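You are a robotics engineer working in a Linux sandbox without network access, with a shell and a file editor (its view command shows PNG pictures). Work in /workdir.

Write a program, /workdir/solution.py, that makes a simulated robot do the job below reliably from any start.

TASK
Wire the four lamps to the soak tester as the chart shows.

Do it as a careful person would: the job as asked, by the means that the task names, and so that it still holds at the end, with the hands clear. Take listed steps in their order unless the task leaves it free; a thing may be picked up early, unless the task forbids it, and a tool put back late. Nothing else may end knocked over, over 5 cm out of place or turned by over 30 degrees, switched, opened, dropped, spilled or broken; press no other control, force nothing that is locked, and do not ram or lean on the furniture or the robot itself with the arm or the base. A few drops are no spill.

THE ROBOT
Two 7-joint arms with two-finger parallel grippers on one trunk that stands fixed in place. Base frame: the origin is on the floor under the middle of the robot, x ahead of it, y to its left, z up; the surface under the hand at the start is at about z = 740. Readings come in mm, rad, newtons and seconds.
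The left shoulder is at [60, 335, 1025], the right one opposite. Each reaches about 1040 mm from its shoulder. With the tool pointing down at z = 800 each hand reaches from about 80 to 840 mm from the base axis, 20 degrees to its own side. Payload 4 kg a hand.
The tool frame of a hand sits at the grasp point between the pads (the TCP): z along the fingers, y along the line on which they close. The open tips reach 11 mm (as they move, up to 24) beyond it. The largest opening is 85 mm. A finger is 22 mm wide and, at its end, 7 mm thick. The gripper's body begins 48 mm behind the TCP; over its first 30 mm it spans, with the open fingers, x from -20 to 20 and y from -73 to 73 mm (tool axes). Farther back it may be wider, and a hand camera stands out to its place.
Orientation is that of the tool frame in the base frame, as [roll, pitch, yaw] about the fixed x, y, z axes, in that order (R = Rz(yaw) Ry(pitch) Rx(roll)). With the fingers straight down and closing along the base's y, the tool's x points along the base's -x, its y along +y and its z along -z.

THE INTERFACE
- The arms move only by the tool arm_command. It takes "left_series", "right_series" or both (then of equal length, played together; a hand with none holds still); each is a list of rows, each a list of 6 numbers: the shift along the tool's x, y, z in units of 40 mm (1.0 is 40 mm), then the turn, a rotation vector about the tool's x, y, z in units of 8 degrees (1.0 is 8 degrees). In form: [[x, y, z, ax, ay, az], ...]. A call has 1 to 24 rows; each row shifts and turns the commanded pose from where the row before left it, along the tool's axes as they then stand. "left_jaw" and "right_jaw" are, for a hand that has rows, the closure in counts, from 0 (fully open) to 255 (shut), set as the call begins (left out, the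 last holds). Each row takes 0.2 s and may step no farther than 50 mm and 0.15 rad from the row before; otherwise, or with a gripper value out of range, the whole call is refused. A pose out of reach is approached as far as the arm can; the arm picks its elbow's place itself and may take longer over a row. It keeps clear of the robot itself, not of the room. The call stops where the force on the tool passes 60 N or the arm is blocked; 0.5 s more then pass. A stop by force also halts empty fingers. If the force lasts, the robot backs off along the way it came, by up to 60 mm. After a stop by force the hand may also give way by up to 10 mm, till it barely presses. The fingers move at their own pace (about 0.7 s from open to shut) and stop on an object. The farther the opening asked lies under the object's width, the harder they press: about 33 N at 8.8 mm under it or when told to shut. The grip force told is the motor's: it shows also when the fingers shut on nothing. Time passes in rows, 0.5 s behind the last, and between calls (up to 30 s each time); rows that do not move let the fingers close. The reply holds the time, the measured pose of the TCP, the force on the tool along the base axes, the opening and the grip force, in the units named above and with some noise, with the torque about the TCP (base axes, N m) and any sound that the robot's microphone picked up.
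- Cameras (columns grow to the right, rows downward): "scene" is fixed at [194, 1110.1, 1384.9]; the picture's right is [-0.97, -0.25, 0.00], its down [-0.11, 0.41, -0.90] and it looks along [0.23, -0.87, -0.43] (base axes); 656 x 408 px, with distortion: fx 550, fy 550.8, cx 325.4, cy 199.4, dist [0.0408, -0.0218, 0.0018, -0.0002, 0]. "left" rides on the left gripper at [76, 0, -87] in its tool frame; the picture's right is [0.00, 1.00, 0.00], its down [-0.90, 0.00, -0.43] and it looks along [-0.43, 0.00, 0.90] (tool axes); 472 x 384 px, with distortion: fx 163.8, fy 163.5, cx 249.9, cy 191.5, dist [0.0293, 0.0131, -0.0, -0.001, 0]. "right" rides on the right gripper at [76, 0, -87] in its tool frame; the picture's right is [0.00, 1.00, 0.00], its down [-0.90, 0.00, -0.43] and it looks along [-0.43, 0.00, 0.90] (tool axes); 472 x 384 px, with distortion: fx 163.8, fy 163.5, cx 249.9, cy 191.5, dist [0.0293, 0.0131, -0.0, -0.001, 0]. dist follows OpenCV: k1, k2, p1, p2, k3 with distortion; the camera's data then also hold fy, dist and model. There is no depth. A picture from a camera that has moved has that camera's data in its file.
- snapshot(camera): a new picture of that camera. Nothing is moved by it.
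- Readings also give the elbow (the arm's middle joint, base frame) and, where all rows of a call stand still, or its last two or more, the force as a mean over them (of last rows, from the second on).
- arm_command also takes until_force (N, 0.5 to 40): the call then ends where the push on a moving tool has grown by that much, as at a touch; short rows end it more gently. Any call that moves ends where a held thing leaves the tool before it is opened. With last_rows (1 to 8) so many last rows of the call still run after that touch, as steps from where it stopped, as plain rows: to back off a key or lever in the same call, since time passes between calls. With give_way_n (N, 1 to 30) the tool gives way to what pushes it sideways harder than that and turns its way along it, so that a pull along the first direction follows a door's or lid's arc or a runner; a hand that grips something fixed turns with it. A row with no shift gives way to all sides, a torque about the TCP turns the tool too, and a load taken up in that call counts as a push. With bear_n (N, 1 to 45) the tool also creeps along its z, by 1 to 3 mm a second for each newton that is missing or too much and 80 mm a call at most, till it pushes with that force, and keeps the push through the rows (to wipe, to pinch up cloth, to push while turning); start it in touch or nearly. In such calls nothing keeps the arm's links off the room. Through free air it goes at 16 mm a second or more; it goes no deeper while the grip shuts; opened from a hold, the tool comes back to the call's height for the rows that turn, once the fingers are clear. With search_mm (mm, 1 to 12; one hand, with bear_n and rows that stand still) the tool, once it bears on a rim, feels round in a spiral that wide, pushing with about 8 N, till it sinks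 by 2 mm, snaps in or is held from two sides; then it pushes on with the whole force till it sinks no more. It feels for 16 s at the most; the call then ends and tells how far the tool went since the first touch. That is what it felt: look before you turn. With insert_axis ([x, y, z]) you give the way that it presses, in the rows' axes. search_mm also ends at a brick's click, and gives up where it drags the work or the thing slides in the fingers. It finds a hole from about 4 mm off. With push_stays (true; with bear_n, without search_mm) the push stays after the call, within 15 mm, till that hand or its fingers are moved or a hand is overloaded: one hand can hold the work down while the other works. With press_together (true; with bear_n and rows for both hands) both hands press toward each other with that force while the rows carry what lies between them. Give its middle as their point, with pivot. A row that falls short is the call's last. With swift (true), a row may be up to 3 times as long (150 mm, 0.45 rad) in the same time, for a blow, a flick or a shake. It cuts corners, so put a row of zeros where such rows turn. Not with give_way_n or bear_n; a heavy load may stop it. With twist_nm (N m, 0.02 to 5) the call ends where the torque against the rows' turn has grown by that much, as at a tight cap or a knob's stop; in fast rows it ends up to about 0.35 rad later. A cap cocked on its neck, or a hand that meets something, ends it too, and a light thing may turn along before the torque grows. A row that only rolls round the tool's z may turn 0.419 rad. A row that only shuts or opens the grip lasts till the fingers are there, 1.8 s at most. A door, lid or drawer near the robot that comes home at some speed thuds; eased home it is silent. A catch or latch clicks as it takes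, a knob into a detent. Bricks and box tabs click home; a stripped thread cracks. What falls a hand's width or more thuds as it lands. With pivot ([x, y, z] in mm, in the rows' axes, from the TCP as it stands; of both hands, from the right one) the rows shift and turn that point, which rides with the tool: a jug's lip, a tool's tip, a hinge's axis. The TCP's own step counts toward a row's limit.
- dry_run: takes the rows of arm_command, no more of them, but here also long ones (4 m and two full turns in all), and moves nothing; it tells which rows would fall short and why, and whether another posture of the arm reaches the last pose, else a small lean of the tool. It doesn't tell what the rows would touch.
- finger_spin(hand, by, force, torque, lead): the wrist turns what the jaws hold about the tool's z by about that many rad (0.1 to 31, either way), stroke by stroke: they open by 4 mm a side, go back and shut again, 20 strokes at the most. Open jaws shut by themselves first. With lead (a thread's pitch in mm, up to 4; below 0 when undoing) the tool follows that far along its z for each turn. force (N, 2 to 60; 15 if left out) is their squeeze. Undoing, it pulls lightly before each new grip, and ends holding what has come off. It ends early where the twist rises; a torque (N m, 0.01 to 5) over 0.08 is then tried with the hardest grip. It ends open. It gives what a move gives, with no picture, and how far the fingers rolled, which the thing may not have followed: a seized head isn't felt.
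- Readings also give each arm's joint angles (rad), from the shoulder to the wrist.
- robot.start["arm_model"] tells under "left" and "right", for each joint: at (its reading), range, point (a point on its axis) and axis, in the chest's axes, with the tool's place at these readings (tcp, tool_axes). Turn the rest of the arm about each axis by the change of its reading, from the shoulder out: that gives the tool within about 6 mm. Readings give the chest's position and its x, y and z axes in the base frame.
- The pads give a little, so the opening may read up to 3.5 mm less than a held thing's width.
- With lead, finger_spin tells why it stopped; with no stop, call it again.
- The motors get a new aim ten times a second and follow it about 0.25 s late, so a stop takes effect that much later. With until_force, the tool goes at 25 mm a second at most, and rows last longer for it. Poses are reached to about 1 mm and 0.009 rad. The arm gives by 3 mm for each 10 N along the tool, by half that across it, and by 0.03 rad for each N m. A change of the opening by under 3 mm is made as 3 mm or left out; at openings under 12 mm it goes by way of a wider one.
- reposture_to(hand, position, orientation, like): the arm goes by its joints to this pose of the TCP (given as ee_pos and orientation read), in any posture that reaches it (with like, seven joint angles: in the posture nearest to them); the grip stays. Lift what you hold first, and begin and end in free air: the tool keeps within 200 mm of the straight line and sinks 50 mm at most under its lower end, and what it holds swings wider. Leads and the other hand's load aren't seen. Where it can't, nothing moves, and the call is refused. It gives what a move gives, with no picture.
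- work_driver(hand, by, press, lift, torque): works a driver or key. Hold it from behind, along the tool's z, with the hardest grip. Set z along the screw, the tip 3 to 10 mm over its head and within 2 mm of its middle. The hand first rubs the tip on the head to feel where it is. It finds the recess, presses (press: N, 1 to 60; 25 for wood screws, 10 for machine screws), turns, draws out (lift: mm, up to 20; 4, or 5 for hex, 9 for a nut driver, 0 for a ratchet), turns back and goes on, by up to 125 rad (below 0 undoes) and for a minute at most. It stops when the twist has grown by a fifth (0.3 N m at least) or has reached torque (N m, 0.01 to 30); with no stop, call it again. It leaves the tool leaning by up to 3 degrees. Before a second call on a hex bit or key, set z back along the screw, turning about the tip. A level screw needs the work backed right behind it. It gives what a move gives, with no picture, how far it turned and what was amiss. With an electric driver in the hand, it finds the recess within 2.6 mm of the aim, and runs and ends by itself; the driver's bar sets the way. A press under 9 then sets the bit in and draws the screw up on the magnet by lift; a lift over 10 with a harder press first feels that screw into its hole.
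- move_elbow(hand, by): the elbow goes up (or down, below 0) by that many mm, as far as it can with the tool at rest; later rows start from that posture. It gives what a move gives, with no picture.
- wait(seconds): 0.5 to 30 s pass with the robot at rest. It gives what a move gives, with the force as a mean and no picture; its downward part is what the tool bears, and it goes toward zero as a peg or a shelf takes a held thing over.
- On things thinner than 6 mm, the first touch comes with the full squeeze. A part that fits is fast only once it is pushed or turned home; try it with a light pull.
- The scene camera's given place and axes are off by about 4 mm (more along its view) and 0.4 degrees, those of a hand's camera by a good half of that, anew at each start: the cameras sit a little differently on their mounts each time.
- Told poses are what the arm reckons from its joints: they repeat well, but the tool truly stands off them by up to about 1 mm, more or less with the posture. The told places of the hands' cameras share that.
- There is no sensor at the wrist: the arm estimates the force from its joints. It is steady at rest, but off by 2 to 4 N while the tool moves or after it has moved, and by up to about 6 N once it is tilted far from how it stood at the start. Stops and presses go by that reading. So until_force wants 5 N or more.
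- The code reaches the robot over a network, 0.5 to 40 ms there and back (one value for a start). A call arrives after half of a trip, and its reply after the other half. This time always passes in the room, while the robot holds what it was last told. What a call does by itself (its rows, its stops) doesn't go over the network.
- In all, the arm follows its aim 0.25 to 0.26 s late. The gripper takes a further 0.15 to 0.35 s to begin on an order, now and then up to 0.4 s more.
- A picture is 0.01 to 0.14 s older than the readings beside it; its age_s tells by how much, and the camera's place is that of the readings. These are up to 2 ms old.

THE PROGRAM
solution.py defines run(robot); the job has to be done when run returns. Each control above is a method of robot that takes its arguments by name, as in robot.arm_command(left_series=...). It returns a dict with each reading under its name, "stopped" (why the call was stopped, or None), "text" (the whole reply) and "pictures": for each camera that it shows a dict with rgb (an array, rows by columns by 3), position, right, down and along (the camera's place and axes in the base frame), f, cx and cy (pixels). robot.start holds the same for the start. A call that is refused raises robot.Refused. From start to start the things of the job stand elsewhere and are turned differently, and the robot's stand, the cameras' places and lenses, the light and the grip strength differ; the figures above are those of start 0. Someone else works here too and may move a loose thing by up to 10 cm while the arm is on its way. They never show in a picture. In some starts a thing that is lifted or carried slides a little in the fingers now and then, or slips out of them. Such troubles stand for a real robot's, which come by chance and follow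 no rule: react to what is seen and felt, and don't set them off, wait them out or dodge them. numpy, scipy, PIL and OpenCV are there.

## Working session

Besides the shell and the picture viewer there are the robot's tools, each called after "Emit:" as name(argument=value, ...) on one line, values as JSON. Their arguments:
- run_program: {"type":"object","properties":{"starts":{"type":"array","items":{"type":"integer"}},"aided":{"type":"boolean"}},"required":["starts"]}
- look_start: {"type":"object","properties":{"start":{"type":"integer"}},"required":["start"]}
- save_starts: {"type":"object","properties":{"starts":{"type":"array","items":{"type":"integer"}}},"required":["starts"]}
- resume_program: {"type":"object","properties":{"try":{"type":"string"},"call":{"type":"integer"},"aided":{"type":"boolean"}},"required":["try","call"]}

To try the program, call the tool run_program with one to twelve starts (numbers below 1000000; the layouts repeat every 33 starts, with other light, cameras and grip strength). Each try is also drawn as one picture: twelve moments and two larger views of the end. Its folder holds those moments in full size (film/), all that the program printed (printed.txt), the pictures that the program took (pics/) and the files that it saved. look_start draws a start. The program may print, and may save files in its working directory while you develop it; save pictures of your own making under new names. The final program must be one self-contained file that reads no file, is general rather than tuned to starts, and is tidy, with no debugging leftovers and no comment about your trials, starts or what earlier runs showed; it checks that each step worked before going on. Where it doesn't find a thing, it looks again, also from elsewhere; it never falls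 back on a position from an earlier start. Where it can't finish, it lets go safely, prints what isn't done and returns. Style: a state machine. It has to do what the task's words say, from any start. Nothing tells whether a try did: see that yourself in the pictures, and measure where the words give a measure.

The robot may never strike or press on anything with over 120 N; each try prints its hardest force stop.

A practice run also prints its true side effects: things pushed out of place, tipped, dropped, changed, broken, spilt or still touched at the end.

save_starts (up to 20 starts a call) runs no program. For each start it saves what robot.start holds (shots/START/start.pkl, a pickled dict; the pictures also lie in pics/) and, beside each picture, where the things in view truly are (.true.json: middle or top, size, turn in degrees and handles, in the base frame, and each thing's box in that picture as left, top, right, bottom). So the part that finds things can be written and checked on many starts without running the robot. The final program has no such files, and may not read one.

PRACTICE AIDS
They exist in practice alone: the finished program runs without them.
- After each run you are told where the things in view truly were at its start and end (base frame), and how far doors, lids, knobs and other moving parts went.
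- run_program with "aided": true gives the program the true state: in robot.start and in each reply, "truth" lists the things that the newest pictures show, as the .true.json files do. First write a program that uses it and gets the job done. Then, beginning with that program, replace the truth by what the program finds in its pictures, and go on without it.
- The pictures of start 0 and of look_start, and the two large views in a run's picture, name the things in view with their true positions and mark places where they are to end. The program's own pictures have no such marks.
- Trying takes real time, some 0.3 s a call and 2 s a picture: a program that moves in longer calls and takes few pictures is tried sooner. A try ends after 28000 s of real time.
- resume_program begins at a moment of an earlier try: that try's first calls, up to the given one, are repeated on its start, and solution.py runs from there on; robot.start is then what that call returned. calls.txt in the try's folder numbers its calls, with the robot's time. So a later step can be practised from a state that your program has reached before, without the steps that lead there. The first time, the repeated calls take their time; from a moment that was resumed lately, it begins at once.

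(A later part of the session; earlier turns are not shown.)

Emit:
run_program(starts=[0,26,27], aided=true)

```text
start 0: the program ran to its end; ended at 40 s after 9 calls; force stops 0; side effects: none; picture: runs/009_start0/film.png
truly, at the start (base frame, mm): red lead middle [285.0, 332.0, 742.0]; red plug middle [313.0, 176.0, 746.0], turned -148.0 degrees; red plug middle [360.0, 192.0, 746.0], turned -151.0 degrees; blue lead middle [493.0, -317.0, 742.0]; blue plug middle [409.0, -182.0, 746.0], turned -83.0 degrees; blue plug middle [455.0, -163.0, 746.0], turned -119.0 degrees; yellow lead middle [520.0, 122.0, 742.0]; yellow plug middle [473.0, -19.0, 746.0], turned 38.0 degrees; yellow plug middle [518.0, -41.0, 746.0], turned 64.0 degrees; green lead middle [355.0, -187.0, 742.0]; green plug middle [359.0, -35.0, 746.0], turned 96.0 degrees; green plug middle [409.0, -34.0, 746.0], turned 70.0 degrees
truly, at the end (base frame, mm): red lead middle [285.0, 332.0, 742.0]; red plug middle [313.0, 176.0, 746.0], turned -148.0 degrees; red plug middle [360.0, 192.0, 746.0], turned -151.0 degrees; blue lead middle [493.0, -317.0, 742.0]; blue plug middle [409.0, -182.0, 746.0], turned -83.0 degrees; blue plug middle [455.0, -163.0, 746.0], turned -119.0 degrees; yellow lead middle [520.0, 122.0, 742.0]; yellow plug middle [473.0, -19.0, 746.0], turned 38.0 degrees; yellow plug middle [518.0, -41.0, 746.0], turned 64.0 degrees; green lead middle [355.0, -187.0, 742.0]; green plug middle [359.0, -35.0, 746.0], turned 96.0 degrees; green plug middle [409.0, -34.0, 746.0], turned 70.0 degrees
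[586.2 -21.4 740. ] -0.4000000000000001
  #1 t1 l 3  p[420.2, 190.4, 1090.4] F[0.2, -0.8, 0.1] g85.2/0.1 el350 
  #2 t14 l reposture_to  p[420.4, 190.2, 1090.6] F[-0.5, -1.1, 0.5] g85.2/0.0 el351 
  #3 t17 l 6  p[428.1, 410.9, 1178.9] F[-0.5, -0.1, 0.0] g85.2/0.1 el469 
[-1.773  0.367 -1.972  1.559 -2.742 -1.377 -0.175]
  #4 t18 r 2  p[419.5, -189.3, 1090.3] F[0.7, 0.0, -0.5] g85.2/0.0 el-370 
  #5 t30 r reposture_to  p[419.3, -189.0, 1089.9] F[0.7, -0.3, -1.2] g85.2/0.0 el-368 
  #6 t34 r 6  p[429.5, -409.0, 1180.8] F[0.4, -1.7, -1.8] g85.2/0.1 el-466 
[-1.763  0.356 -1.963  1.548 -2.745 -1.384 -0.178]
  #7 t37 l 14  p[476.5, -1.0, 891.0] F[-1.4, 0.5, 0.4] g85.2/0.1 el83 
  #8 pic 0 left
[573.92437697 -20.01534159 740.19351068] 0.16451076609432339 [1 1 1 1 0 1 1 0] [-0.00305882 -0.66835784  0.8870161 ] [0.06217281 0.068449   0.14149451]
  #9 t40 l 6  p[482.0, 77.4, 874.8] F[0.0, -0.9, 0.3] g85.2/0.1 el217 left hand out of reach, approached as far as the arm can: row 5 (row 5: joint 3, 5 at its end (1 is at the shoulder); short by 22.
CRASH Traceback (most recent call last):
  File "solution.py", line 580, in run
    try: _run(SPY)
         ~~~~^^^^^
  File "solution.py", line 537, in run
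    a.move(rig.frame@tool_pose((x,s*y,z),s*h*DEG,l*DEG))
    ~~~~~~^^^^^^^^^^^^^^^^^^^^^^^^^^^^^^^^^^^^^^^^^^^^^^
  File "solution.py", line 221, in move
    raise Hindered(f"the {self.name} arm did not arrive: {self.reply['stopped'] or 'out of reach'}")
<run_path>.Hindered: the left arm did not arrive: out of reach

start 26: the program ran to its end; ended at 70 s after 32 calls; force stops 0; side effects: none; picture: runs/009_start26/film.png
truly, at the start (base frame, mm): red lead middle [542.0, 290.0, 744.0]; red plug middle [448.0, 161.0, 746.0], turned 98.0 degrees; red plug middle [493.0, 139.0, 746.0], turned 47.0 degrees; blue lead middle [687.0, -200.0, 780.0]; blue plug middle [600.0, -87.0, 746.0], turned 19.0 degrees; blue plug middle [643.0, -61.0, 746.0], turned 126.0 degrees; yellow lead middle [490.0, 291.0, 743.0]; yellow plug middle [545.0, 146.0, 747.0], turned -61.0 degrees; yellow plug middle [599.0, 169.0, 746.0], turned 140.0 degrees; green lead middle [563.0, -188.0, 742.0]; green plug middle [499.0, -43.0, 746.0], turned -12.0 degrees; green plug middle [547.0, -30.0, 746.0], turned 4.0 degrees
truly, at the end (base frame, mm): red lead middle [542.0, 290.0, 744.0]; red plug middle [448.0, 161.0, 746.0], turned 98.0 degrees; red plug middle [493.0, 139.0, 746.0], turned 47.0 degrees; blue lead middle [687.0, -200.0, 780.0]; blue plug middle [600.0, -87.0, 746.0], turned 19.0 degrees; blue plug middle [643.0, -61.0, 746.0], turned 126.0 degrees; yellow lead middle [490.0, 291.0, 743.0]; yellow plug middle [545.0, 146.0, 747.0], turned -61.0 degrees; yellow plug middle [599.0, 169.0, 746.0], turned 140.0 degrees; green lead middle [563.0, -188.0, 742.0]; green plug middle [499.0, -43.0, 746.0], turned -12.0 degrees; green plug middle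 [547.0, -30.0, 746.0], turned 4.0 degrees
526 740.00695067] -0.11738969536521007 [2 2 2 1 1 3 1 0] [-1.35524225 -1.04163261 -0.64667125] [-0.00999516 -0.24267723  0.14991237]
  #13 t44 l 6  p[634.8, 232.2, 869.3] F[1.1, -0.2, 0.7] g85.2/0.0 el440 
  #14 pic 3 left
[725.83486602  82.4310478  739.87781622] -0.08757141711703734 [3 3 3 1 1 3 1 0] [-1.50796799 -0.9696698  -0.09907894] [-0.01398996 -0.2011745   0.14719112]
  #15 t47 l 11  p[776.0, 102.6, 1069.9] F[0.3, 0.5, 1.0] g85.2/0.1 el371 
  #16 pic 4 left
[-0.103  0.85  -1.115  1.45  -1.302 -1.021 -1.524]
  #17 t50 l 9  p[540.5, 252.1, 999.8] F[0.8, -0.7, 2.3] g85.2/0.0 el507 
  #18 pic 5 left
  #19 t51 l 7  p[430.5, 409.9, 1179.7] F[1.5, -0.2, 0.7] g85.2/0.1 el590 
[-1.379  0.684 -2.147  1.55  -2.332 -1.655 -0.6  ]
  #20 t55 r 16  p[618.1, 60.8, 888.9] F[1.1, -1.8, -1.7] g85.2/0.0 el41 
  #21 pic 6 right
[725.86805096  81.96927016 739.67240444] -0.04052839014469577 [4 4 4 2 1 4 2 1] [1.89211585 0.36612881 0.26655787] [-0.03946093 -0.08064911 -0.14765867]
  #22 t57 r 6  p[637.3, -38.8, 869.6] F[0.8, 0.4, -0.8] g85.2/0.2 el-107 
  #23 pic 7 right
[725.90770575  81.69129667 739.81221226] -0.015364425620953394 [4 4 4 2 1 4 3 1] [ 1.39626087  0.90984816 -0.03297729] [ 0.04558569 -0.03517558 -0.15597552]
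  #24 t59 r 6  p[646.2, -184.1, 889.5] F[-0.1, 1.8, -0.7] g85.2/0.0 el-162 
  #25 pic 8 right
[725.78605493  81.68036924 739.95550224] 0.013880377457138103 [4 4 5 3 1 4 4 2] [ 1.43264942  0.18689054 -0.35955534] [-0.07526567 -0.04818568 -0.27028433]
  #26 t62 r 6  p[636.6, -68.0, 869.8] F[-0.4, 0.5, -0.3] g85.2/0.0 el-2 
  #27 pic 9 right
[725.27052256  81.62106472 739.82335033] -0.0053530762397232595 [4 5 6 4 1 4 4 2] [ 1.37477224  0.37604106 -1.16056581] [ 0.01125275 -0.02548668 -0.25325521]
  #28 t65 r 11  p[775.5, 61.4, 1069.6] F[0.4, 0.0, -0.1] g85.2/0.2 el21 
  #29 pic 10 right
[ 1.213  1.105  1.44   1.098  2.21  -0.674 -0.199]
  #30 t67 r 9  p[540.2, -88.9, 999.6] F[-0.3, 0.2, 0.1] g85.2/0.0 el-64 
  #31 pic 11 right
  #32 t70 r 10  p[429.9, -410.6, 1180.6] F[-0.2, 0.3, 0.9] g85.2/0.0 el-229 
[ 1.628  0.23   2.283  1.597  2.752 -1.415  0.651]
[[ 0.00000000e+00  7.50000000e+01  4.20000000e+01]
 [ 0.00000000e+00  2.50000000e+01  4.20000000e+01]
 [ 0.00000000e+00 -2.50000000e+01  4.20000000e+01]
 [ 0.00000000e+00 -7.50000000e+01  4.20000000e+01]
 [ 5.77108815e-02  3.29279461e+02  4.19996292e+01]
 [-1.30846133e-01  2.05154211e+02  4.20898436e+01]
 [ 2.95350277e-01 -2.04950976e+02  4.20213694e+01]
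 [ 3.32025295e-01 -3.30060175e+02  4.20766135e+01]]

start 27: the program ran to its end; ended at 72 s after 32 calls; force stops 0; side effects: none; picture: runs/009_start27/film.png
truly, at the start (base frame, mm): red lead middle [478.0, 34.0, 742.0]; red plug middle [462.0, -124.0, 746.0], turned -111.0 degrees; red plug middle [512.0, -121.0, 746.0], turned -163.0 degrees; blue lead middle [562.0, -445.0, 742.0]; blue plug middle [602.0, -292.0, 746.0], turned -130.0 degrees; blue plug middle [648.0, -312.0, 746.0], turned -166.0 degrees; yellow lead middle [664.0, 37.0, 742.0]; yellow plug middle [633.0, -108.0, 746.0], turned 50.0 degrees; yellow plug middle [681.0, -124.0, 746.0], turned 71.0 degrees; green lead middle [422.0, -392.0, 742.0]; green plug middle [426.0, -233.0, 746.0], turned -9.0 degrees; green plug middle [475.0, -242.0, 746.0], turned -20.0 degrees
truly, at the end (base frame, mm): red lead middle [478.0, 34.0, 742.0]; red plug middle [462.0, -124.0, 746.0], turned -111.0 degrees; red plug middle [512.0, -121.0, 746.0], turned -163.0 degrees; blue lead middle [562.0, -445.0, 742.0]; blue plug middle [602.0, -292.0, 746.0], turned -130.0 degrees; blue plug middle [648.0, -312.0, 746.0], turned -166.0 degrees; yellow lead middle [664.0, 37.0, 742.0]; yellow plug middle [633.0, -108.0, 746.0], turned 50.0 degrees; yellow plug middle [681.0, -124.0, 746.0], turned 71.0 degrees; green lead middle [422.0, -392.0, 742.0]; green plug middle [426.0, -233.0, 746.0], turned -9.0 degrees; green plug middle [475.0, -242.0, 746.0], turned -20.0 degrees
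494313 [2 2 2 1 2 3 1 0] [ 0.49058851 -0.16447362  2.62813622] [ 0.03569017 -0.01082623  0.03667271]
  #13 t46 l 6  p[638.1, 27.7, 869.8] F[-0.4, -1.4, 1.0] g85.2/0.2 el218 
  #14 pic 3 left
[ 727.37659812 -121.28243349  739.77120419] 0.0860249784114797 [3 3 3 1 2 3 1 0] [ 1.00452142 -1.21053912  2.08887367] [-0.00608508  0.01440625  0.04019373]
  #15 t49 l 11  p[777.1, -102.0, 1069.1] F[-1.5, -0.9, -0.3] g85.2/0.1 el148 
  #16 pic 4 left
[ 0.607  0.901 -0.401  0.904 -1.817 -0.934 -1.368]
  #17 t51 l 9  p[541.5, 49.2, 999.0] F[0.2, -1.9, -0.4] g85.2/0.1 el302 
  #18 pic 5 left
  #19 t55 l 10  p[430.0, 409.7, 1180.0] F[0.9, -2.3, -0.1] g85.2/0.1 el460 
[-1.782  0.344 -1.957  1.552 -2.766 -1.37  -0.15 ]
  #20 t58 r 12  p[617.1, -141.1, 890.0] F[-2.5, 0.5, -0.9] g85.2/0.2 el-368 
  #21 pic 6 right
[ 727.42464535 -121.31485176  739.64530192] 0.029025023507295942 [4 4 4 2 2 4 2 1] [-0.07280172  0.74968417 -0.48707945] [-0.07420251 -0.2240101  -0.02882766]
  #22 t60 r 6  p[637.7, -241.4, 869.2] F[-1.0, 1.7, 0.0] g85.2/0.0 el-547 
  #23 pic 7 right
[ 727.27373752 -120.8026237   739.31176714] 0.04202119990554027 [4 4 4 2 2 4 3 1] [ 0.36939794 -0.24632091 -0.4206325 ] [-0.20159136 -0.21643142 -0.00626989]
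  #24 t62 r 6  p[646.9, -385.6, 889.0] F[-2.1, 2.0, -1.2] g85.2/0.0 el-601 
  #25 pic 8 right
[ 727.46805777 -120.81555424  739.33965109] 0.07953122321580043 [4 4 5 3 2 4 4 2] [-0.27159329  0.16539199 -0.17078235] [-0.14654269 -0.09083731  0.02171524]
  #26 t65 r 6  p[638.2, -270.8, 868.9] F[-2.2, 0.6, -1.5] g85.2/0.1 el-468 
  #27 pic 9 right
[ 727.44974683 -120.52563789  739.56161092] 0.08189539567712231 [4 5 6 4 2 4 4 2] [-0.22167066  0.88969393 -0.3381397 ] [-0.03776221 -0.06069918  0.02292287]
  #28 t68 r 11  p[778.0, -141.5, 1070.2] F[-2.4, 2.6, -2.7] g85.2/0.0 el-410 
  #29 pic 10 right
[-0.227  0.864 -1.199  1.506 -1.269 -1.002 -1.499]
  #30 t70 r 9  p[542.1, -290.9, 999.7] F[-0.8, 1.2, -0.4] g85.2/0.1 el-535 
  #31 pic 11 right
  #32 t72 r 7  p[430.0, -409.8, 1179.8] F[-0.9, 2.1, -1.1] g85.2/0.1 el-592 
[-1.37   0.693 -2.154  1.55  -2.323 -1.667 -0.611]
[[ 0.00000000e+00  7.50000000e+01  4.20000000e+01]
 [ 0.00000000e+00  2.50000000e+01  4.20000000e+01]
 [ 0.00000000e+00 -2.50000000e+01  4.20000000e+01]
 [ 0.00000000e+00 -7.50000000e+01  4.20000000e+01]
 [-1.66501397e-01  3.30163885e+02  4.19906743e+01]
 [ 2.73635442e-01  2.05271107e+02  4.21436377e+01]
 [ 3.72300369e-01 -2.05562354e+02  4.21526150e+01]
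 [ 7.30457901e-02 -3.30175346e+02  4.20181801e+01]]
```

```bash
cd /workdir; for d in $(ls -d runs/* | tail -3); do echo $d; grep -vE "pic |el-?[0-9]+ $" $d/printed.txt | cut -c1-200 | python3 -c "
import sys,re
for l in sys.stdin: print(re.sub(r' +',' ',re.sub(r'(\d\.\d\d)\d+',r'\1',l)),end='')"; done
```

```text
runs/009_start0
[586.2 -21.4 740. ] -0.40
[-1.77 0.36 -1.97 1.55 -2.74 -1.37 -0.17]
[-1.76 0.35 -1.96 1.54 -2.74 -1.38 -0.17]
[573.92 -20.01 740.19] 0.16 [1 1 1 1 0 1 1 0] [-0.00 -0.66 0.88 ] [0.06 0.06 0.14]
 #9 t40 l 6 p[482.0, 77.4, 874.8] F[0.0, -0.9, 0.3] g85.2/0.1 el217 left hand out of reach, approached as far as the arm can: row 5 (row 5: joint 3, 5 at its end (1 is at the shoulder); short by 22.
CRASH Traceback (most recent call last):
 File "solution.py", line 580, in run
 try: _run(SPY)
 ~~~~^^^^^
 File "solution.py", line 537, in run
 a.move(rig.frame@tool_pose((x,s*y,z),s*h*DEG,l*DEG))
 ~~~~~~^^^^^^^^^^^^^^^^^^^^^^^^^^^^^^^^^^^^^^^^^^^^^^
 File "solution.py", line 221, in move
 raise Hindered(f"the {self.name} arm did not arrive: {self.reply['stopped'] or 'out of reach'}")
<run_path>.Hindered: the left arm did not arrive: out of reach

runs/009_start26
[733.8 80.2 740. ] 0.7
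[-1.58 0.50 -2.02 1.55 -2.55 -1.47 -0.37]
[ 1.84 0.18 2.40 1.59 2.84 -1.38 0.56]
[727.28 84.78 739.98] 0.17 [1 1 1 1 0 1 1 0] [-0.02 0.06 -0.00] [-0.00 0.01 0.02]
[726.68 82.08 739.90] 0.19 [1 1 1 1 0 2 1 0] [-1.59 -0.50 -0.02] [-0.03 -0.22 -0.01]
[725.19 82.37 740.00] -0.11 [2 2 2 1 1 3 1 0] [-1.35 -1.04 -0.64] [-0.00 -0.24 0.14]
[725.83 82.43 739.87] -0.08 [3 3 3 1 1 3 1 0] [-1.50 -0.96 -0.09] [-0.01 -0.20 0.14]
[-0.10 0.85 -1.11 1.45 -1.30 -1.02 -1.52]
[-1.37 0.68 -2.14 1.55 -2.33 -1.65 -0.6 ]
[725.86 81.96 739.67] -0.04 [4 4 4 2 1 4 2 1] [1.89 0.36 0.26] [-0.03 -0.08 -0.14]
[725.90 81.69 739.81] -0.01 [4 4 4 2 1 4 3 1] [ 1.39 0.90 -0.03] [ 0.04 -0.03 -0.15]
[725.78 81.68 739.95] 0.01 [4 4 5 3 1 4 4 2] [ 1.43 0.18 -0.35] [-0.07 -0.04 -0.27]
[725.27 81.62 739.82] -0.00 [4 5 6 4 1 4 4 2] [ 1.37 0.37 -1.16] [ 0.01 -0.02 -0.25]
[ 1.21 1.10 1.44 1.09 2.21 -0.67 -0.19]
[ 1.62 0.23 2.28 1.59 2.75 -1.41 0.65]
[[ 0.00e+00 7.50e+01 4.20e+01]
 [ 0.00e+00 2.50e+01 4.20e+01]
 [ 0.00e+00 -2.50e+01 4.20e+01]
 [ 0.00e+00 -7.50e+01 4.20e+01]
 [ 5.77e-02 3.29e+02 4.19e+01]
 [-1.30e-01 2.05e+02 4.20e+01]
 [ 2.95e-01 -2.04e+02 4.20e+01]
 [ 3.32e-01 -3.30e+02 4.20e+01]]
runs/009_start27
[ 720.2 -124. 740. ] 2.3
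[-1.72 0.38 -1.95 1.54 -2.71 -1.39 -0.19]
[-1.49 0.58 -2.07 1.55 -2.44 -1.55 -0.47]
[ 726.07 -122.59 740.25] 0.18 [1 1 1 1 1 1 1 0] [-0.00 -0.92 0.97] [0.09 0.00 0.00]
[ 727.74 -122.17 740.25] 0.05 [1 1 1 1 1 2 1 0] [ 0.17 -0.40 2.36] [0.03 0.03 0.06]
[ 728.25 -122.07 740.26] 0.08 [2 2 2 1 2 3 1 0] [ 0.49 -0.16 2.62] [ 0.03 -0.01 0.03]
[ 727.37 -121.28 739.77] 0.08 [3 3 3 1 2 3 1 0] [ 1.00 -1.21 2.08] [-0.00 0.01 0.04]
[ 0.60 0.90 -0.40 0.90 -1.81 -0.93 -1.36]
[-1.78 0.34 -1.95 1.55 -2.76 -1.37 -0.15 ]
[ 727.42 -121.31 739.64] 0.02 [4 4 4 2 2 4 2 1] [-0.07 0.74 -0.48] [-0.07 -0.22 -0.02]
[ 727.27 -120.80 739.31] 0.04 [4 4 4 2 2 4 3 1] [ 0.36 -0.24 -0.42 ] [-0.20 -0.21 -0.00]
[ 727.46 -120.81 739.33] 0.07 [4 4 5 3 2 4 4 2] [-0.27 0.16 -0.17] [-0.14 -0.09 0.02]
[ 727.44 -120.52 739.56] 0.08 [4 5 6 4 2 4 4 2] [-0.22 0.88 -0.33 ] [-0.03 -0.06 0.02]
[-0.22 0.86 -1.19 1.50 -1.26 -1.00 -1.49]
[-1.37 0.69 -2.15 1.55 -2.32 -1.66 -0.61]
[[ 0.00e+00 7.50e+01 4.20e+01]
 [ 0.00e+00 2.50e+01 4.20e+01]
 [ 0.00e+00 -2.50e+01 4.20e+01]
 [ 0.00e+00 -7.50e+01 4.20e+01]
 [-1.66e-01 3.30e+02 4.19e+01]
 [ 2.73e-01 2.05e+02 4.21e+01]
 [ 3.72e-01 -2.05e+02 4.21e+01]
 [ 7.30e-02 -3.30e+02 4.20e+01]]
```

```bash
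cd /workdir && ls -la . src dev runs && cat src/a_base.py src/b_motion.py
```

```text
.:
total 72
drwxr-xr-x  9 agent agent  4096 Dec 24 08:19 .
drwxr-xr-x 22 root  root   4096 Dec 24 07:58 ..
drwxr-xr-x  2 agent agent  4096 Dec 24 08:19 dev
-rw-r--r--  1 agent agent   475 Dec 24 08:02 mont.py
drwxr-xr-x  2 agent agent  4096 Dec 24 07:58 pics
drwxr-xr-x 11 agent agent  4096 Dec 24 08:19 runs
drwxr-xr-x 35 agent agent  4096 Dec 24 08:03 shots
-rw-r--r--  1 agent agent 26445 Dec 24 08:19 solution.py
drwxr-xr-x  2 agent agent  4096 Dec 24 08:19 src
drwxr-xr-x  3 agent agent  4096 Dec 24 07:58 start0
drwxr-xr-x  2 agent agent  4096 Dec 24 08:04 view

dev:
total 60
drwxr-xr-x 2 agent agent 4096 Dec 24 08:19 .
drwxr-xr-x 9 agent agent 4096 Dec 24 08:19 ..
-rw-r--r-- 1 agent agent 2780 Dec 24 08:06 base.py
-rw-r--r-- 1 agent agent 1380 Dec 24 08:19 e1.py
-rw-r--r-- 1 agent agent 1226 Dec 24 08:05 geo.py
-rw-r--r-- 1 agent agent 2055 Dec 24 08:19 hook.py
-rw-r--r-- 1 agent agent 2070 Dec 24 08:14 kin.py
-rw-r--r-- 1 agent agent 1970 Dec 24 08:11 rows.pkl
-rw-r--r-- 1 agent agent  756 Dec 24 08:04 show.py
-rw-r--r-- 1 agent agent 1231 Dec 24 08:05 t1.py
-rw-r--r-- 1 agent agent 1381 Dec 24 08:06 t2.py
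-rw-r--r-- 1 agent agent  892 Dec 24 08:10 t3.py
-rw-r--r-- 1 agent agent 2284 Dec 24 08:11 t4.py
-rw-r--r-- 1 agent agent  775 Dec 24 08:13 t5.py
-rw-r--r-- 1 agent agent  693 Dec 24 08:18 t6.py

runs:
total 44
drwxr-xr-x 11 agent agent 4096 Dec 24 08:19 .
drwxr-xr-x  9 agent agent 4096 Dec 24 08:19 ..
drwxr-xr-x  4 agent agent 4096 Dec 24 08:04 003_start0
drwxr-xr-x  4 agent agent 4096 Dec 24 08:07 004_start0
drwxr-xr-x  4 agent agent 4096 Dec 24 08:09 005_start0
drwxr-xr-x  4 agent agent 4096 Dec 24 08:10 006_start0
drwxr-xr-x  4 agent agent 4096 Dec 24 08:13 007_start0
drwxr-xr-x  4 agent agent 4096 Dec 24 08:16 008_start0
drwxr-xr-x  4 agent agent 4096 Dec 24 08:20 009_start0
drwxr-xr-x  4 agent agent 4096 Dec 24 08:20 009_start26
drwxr-xr-x  4 agent agent 4096 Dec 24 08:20 009_start27

src:
total 36
drwxr-xr-x 2 agent agent  4096 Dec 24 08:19 .
drwxr-xr-x 9 agent agent  4096 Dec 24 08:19 ..
-rw-r--r-- 1 agent agent  3659 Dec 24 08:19 a_base.py
-rw-r--r-- 1 agent agent  6442 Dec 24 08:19 b_motion.py
-rw-r--r-- 1 agent agent 12909 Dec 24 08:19 c_vision.py
"""Wire the four lamps to the soak tester as the chart shows.

The program finds the tester and the lamps, measures their sockets, reads the
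chart, and then takes one plug after the other from the bench and pushes it
home.  A plug that cannot be taken where it lies is first laid somewhere better.

Lengths are in mm, angles in rad, forces in N.  The "rig" frame lies on the
bench under the middle of the tester's front: x into the boxes, y to the left.
A plug's frame lies in the middle of its body, with x along the pin.
"""
import itertools
from dataclasses import dataclass
from enum import Enum, auto

import cv2
import numpy as np
from scipy.optimize import least_squares, linear_sum_assignment
from scipy.spatial.transform import Rotation

DEG = np.pi / 180
UP = np.array([0.0, 0.0, 1.0])

# The equipment, in the rig frame.
BENCH_HEIGHT = 740.0
BENCH_FRONT, BENCH_HALF_WIDTH = -335.0, 620.0
PORT_Y = (75.0, 25.0, -25.0, -75.0)
LAMP_Y = (330.0, 205.0, -205.0, -330.0)
SOCKET_Z = 42.0
TESTER_HALF_WIDTH, TESTER_HEIGHT = 113.0, 107.0
LAMP_HALF_WIDTH, LAMP_HEIGHT = 50.0, 92.0

# The leads.
HUES = {"red": 1.0, "yellow": 54.0, "green": 136.0, "blue": 222.0}
BODY_HALF_LENGTH, BODY_HALF_WIDTH = 15.0, 6.5
PIN_LENGTH = 10.0

# The hand.
TIP_REACH = 23.6
FINGER_HALF_WIDTH = 11.0
FULL_OPENING = 85.0
CLEAR_ROWS = 208


# ---------------------------------------------------------------- geometry

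def turn(vector):
    """The rotation matrix of a rotation vector."""
    return Rotation.from_rotvec(vector).as_matrix()


def turn_between(first, second):
    """The rotation vector from one set of axes to another, in the first one's axes."""
    return Rotation.from_matrix(first.T @ second).as_rotvec()


def wrap(angle):
    return (angle + np.pi) % (2 * np.pi) - np.pi


def lattice(*axes):
    """All combinations of the given coordinates, one to a row."""
    return np.stack(np.meshgrid(*axes, indexing="ij"), -1).reshape(-1, len(axes)).astype(float)


def ramp(value, low, high):
    return np.clip((value - low) / (high - low), 0.0, 1.0)


class Pose:
    """A place p with axes R."""

    def __init__(self, p=(0.0, 0.0, 0.0), R=None):
        self.p = np.array(p, float)
        self.R = np.eye(3) if R is None else R

    def __matmul__(self, other):
        return Pose(self.p + self.R @ other.p, self.R @ other.R)

    def inverse(self):
        return Pose(-self.R.T @ self.p, self.R.T)

    def outward(self, points):
        return np.asarray(points, float) @ self.R.T + self.p

    def inward(self, points):
        return (np.asarray(points, float) - self.p) @ self.R

    def shifted(self, by):
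        return Pose(self.p + by, self.R)

    def at_height(self, z):
        return Pose((self.p[0], self.p[1], z), self.R)

    @property
    def heading(self):
        return np.arctan2(self.R[1, 0], self.R[0, 0])

    @property
    def pitch(self):
        return -np.arcsin(self.R[2, 0])

    def steps_to(self, goal, step, angle):
        """Evenly spaced poses from here (left out) to the goal."""
        swing = turn_between(self.R, goal.R)
        count = int(np.ceil(max(1, np.linalg.norm(goal.p - self.p) / step,
                                np.linalg.norm(swing) / angle)))
        return [Pose(self.p + (goal.p - self.p) * k / count, self.R @ turn(swing * k / count))
                for k in range(1, count + 1)]


def level_pose(p, heading, pitch=0.0):
    return Pose(p, turn(UP * heading) @ turn((0.0, pitch, 0.0)))


def tool_pose(p, heading, lean):
    """Fingers down, camera looking toward `heading`, finger tips ahead of the wrist by `lean`."""
    return Pose(p, turn(UP * heading) @ turn((0.0, np.pi - lean, 0.0)))


# ---------------------------------------------------------------- motion

class Hindered(Exception):
    """A step did not go as planned."""


class Kinematics:
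    """Foresees the postures that an arm goes through along a path of the tool."""

    def __init__(self, model, chest):
        self.at = np.array(model["at"])
        self.low, self.high = np.array(model["range"]).T
        self.points = chest.outward(model["point"])
        self.axes = np.array(model["axis"]) @ chest.R.T
        self.tool = chest @ Pose(model["tcp"], np.array(model["tool_axes"]).T)

    def forward(self, joints):
        """The tool's pose, and a point and the axis of each joint."""
        R, shift, points, axes = np.eye(3), np.zeros(3), [], []
        for point, axis, own in zip(self.points, self.axes,
                                    turn(self.axes * (joints - self.at)[:, None])):
            points.append(R @ point + shift)
            axes.append(R @ axis)
            R = R @ own
            shift = points[-1] - R @ point
        return Pose(shift, R) @ self.tool, np.array(points), np.array(axes)

    def solve(self, joints, goal):
        """The nearest posture that reaches the goal and its joints' places, or None."""
        for _ in range(12):
            tool, points, axes = self.forward(joints)
            error = np.r_[(goal.p - tool.p) / 300, tool.R @ turn_between(tool.R, goal.R)]
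            if np.abs(error).max() < 3e-3:
                return joints, points
            jacobian = np.vstack([np.cross(axes, tool.p - points).T / 300, axes.T])
            for _ in range(2):
                change = jacobian.T @ np.linalg.solve(jacobian @ jacobian.T + 1e-4 * np.eye(6), error)
                jacobian[:, np.where(change > 0, joints >= self.high, joints <= self.low)] = 0
            joints = np.clip(joints + np.clip(change, -0.3, 0.3), self.low, self.high)
        return None


class Arm:
    """One arm with its gripper and camera, moved by poses in the base frame."""

    STILL = [0.0] * 6

    def __init__(self, robot, name):
        self.robot, self.name = robot, name
        self.side = 1 if name == "left" else -1
        self.reply = robot.start
        chest = Pose(robot.start["chest position"], np.array(robot.start["chest axes"]).T)
        self.kinematics = Kinematics(robot.start["arm_model"][name], chest)
        self.aim = self.pose
        self.rest = tool_pose((430, self.side * 410, 1180), 0.0, 20 * DEG)
        self.rest_joints = self.joints
        self.mount = Pose()
        self.sounds = []

    def reading(self, key):
        return np.array(self.reply[f"{self.name}_{key}"], float)

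    @property
    def pose(self):
        return Pose(self.reading("ee_pos"),
                    Rotation.from_euler("xyz", self.reading("orientation")).as_matrix())

    @property
    def joints(self):
        return self.reading("joint angles")

    @property
    def gap(self):
        return float(self.reading("finger_gap"))

    def send(self, rows, opening=None, **options):
        """One call of arm_command; tells whether all of its rows were carried out."""
        options[f"{self.name}_series"] = rows
        if opening is not None:
            options[f"{self.name}_jaw"] = int(round(255 * (1 - opening / FULL_OPENING)))
        self.reply = self.robot.arm_command(**options)
        self.sounds += [line for line in self.reply["text"].splitlines() if line.startswith("heard")]
        return not self.reply["stopped"] and "out of reach" not in self.reply["text"]

    def follow(self, path, step, pause, **options):
        """Runs through the poses of the path; tells whether the end was reached."""
        poses = [self.aim]
        for goal in path:
            poses += poses[-1].steps_to(goal, step, 0.14)
        rows = [np.r_[here.inward(there.p) / 40, turn_between(here.R, there.R) / (8 * DEG)].tolist()
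                for here, there in zip(poses, poses[1:])] + [self.STILL] * pause
        for first in range(0, len(rows), 24):
            if not self.send(rows[first:first + 24], **options):
                self.aim = self.pose
                return False
        self.aim = poses[-1]
        return True

    def move(self, *path, step=40.0, **options):
        """A move through free air, which has to arrive."""
        if not self.follow(path, step, 1, **options):
            raise Hindered(f"the {self.name} arm did not arrive: {self.reply['stopped'] or 'out of reach'}")
        # The commanded pose is never told: keep the estimate of it near the measured one.
        measured = self.pose
        self.aim = Pose((self.aim.p + measured.p) / 2,
                        self.aim.R @ turn(turn_between(self.aim.R, measured.R) / 2))

    def press(self, goal, force, step=3.0):
        """Moves toward the goal until the push has grown by `force`; tells whether it has."""
        touched = not self.follow([goal], step, 0, until_force=force)
        if touched and np.linalg.norm(turn_between(self.aim.R, goal.R)) < 2 * DEG:
            self.aim = Pose(self.aim.p, goal.R)
        return touched

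    def set_opening(self, opening):
        self.send([self.STILL], opening=opening)

    def reposture(self, pose, joints):
        """Takes up the posture nearest to the given one, if the robot finds a way to it."""
        try:
            self.reply = self.robot.reposture_to(
                hand=self.name, position=pose.p.tolist(), like=joints.tolist(),
                orientation=Rotation.from_matrix(pose.R).as_euler("xyz").tolist())
        except self.robot.Refused:
            return
        self.aim = self.pose

    def flip_wrist(self):
        """Turns the wrist over, so that the last joint has room to both sides."""
        joints = self.joints
        if abs(joints[6]) > np.pi / 2:
            joints[4:] = wrap(joints[4] + np.pi), -joints[5], wrap(joints[6] + np.pi)
            self.reposture(self.pose, joints)

    def park(self):
        """Goes out of the other arm's way, and brings back an elbow that has drifted."""
        if np.linalg.norm(self.pose.p - self.rest.p) > 10:
            self.move(self.rest, step=48.0)

    def skeleton(self, joints):
        """Points along the arm, from the shoulder to the finger tips."""
        tool, points, _ = self.kinematics.forward(joints)
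        chain = (points[0], points[1], points[3], points[5], tool.p)
        return np.vstack([np.linspace(a, b, 6) for a, b in zip(chain, chain[1:])])
```

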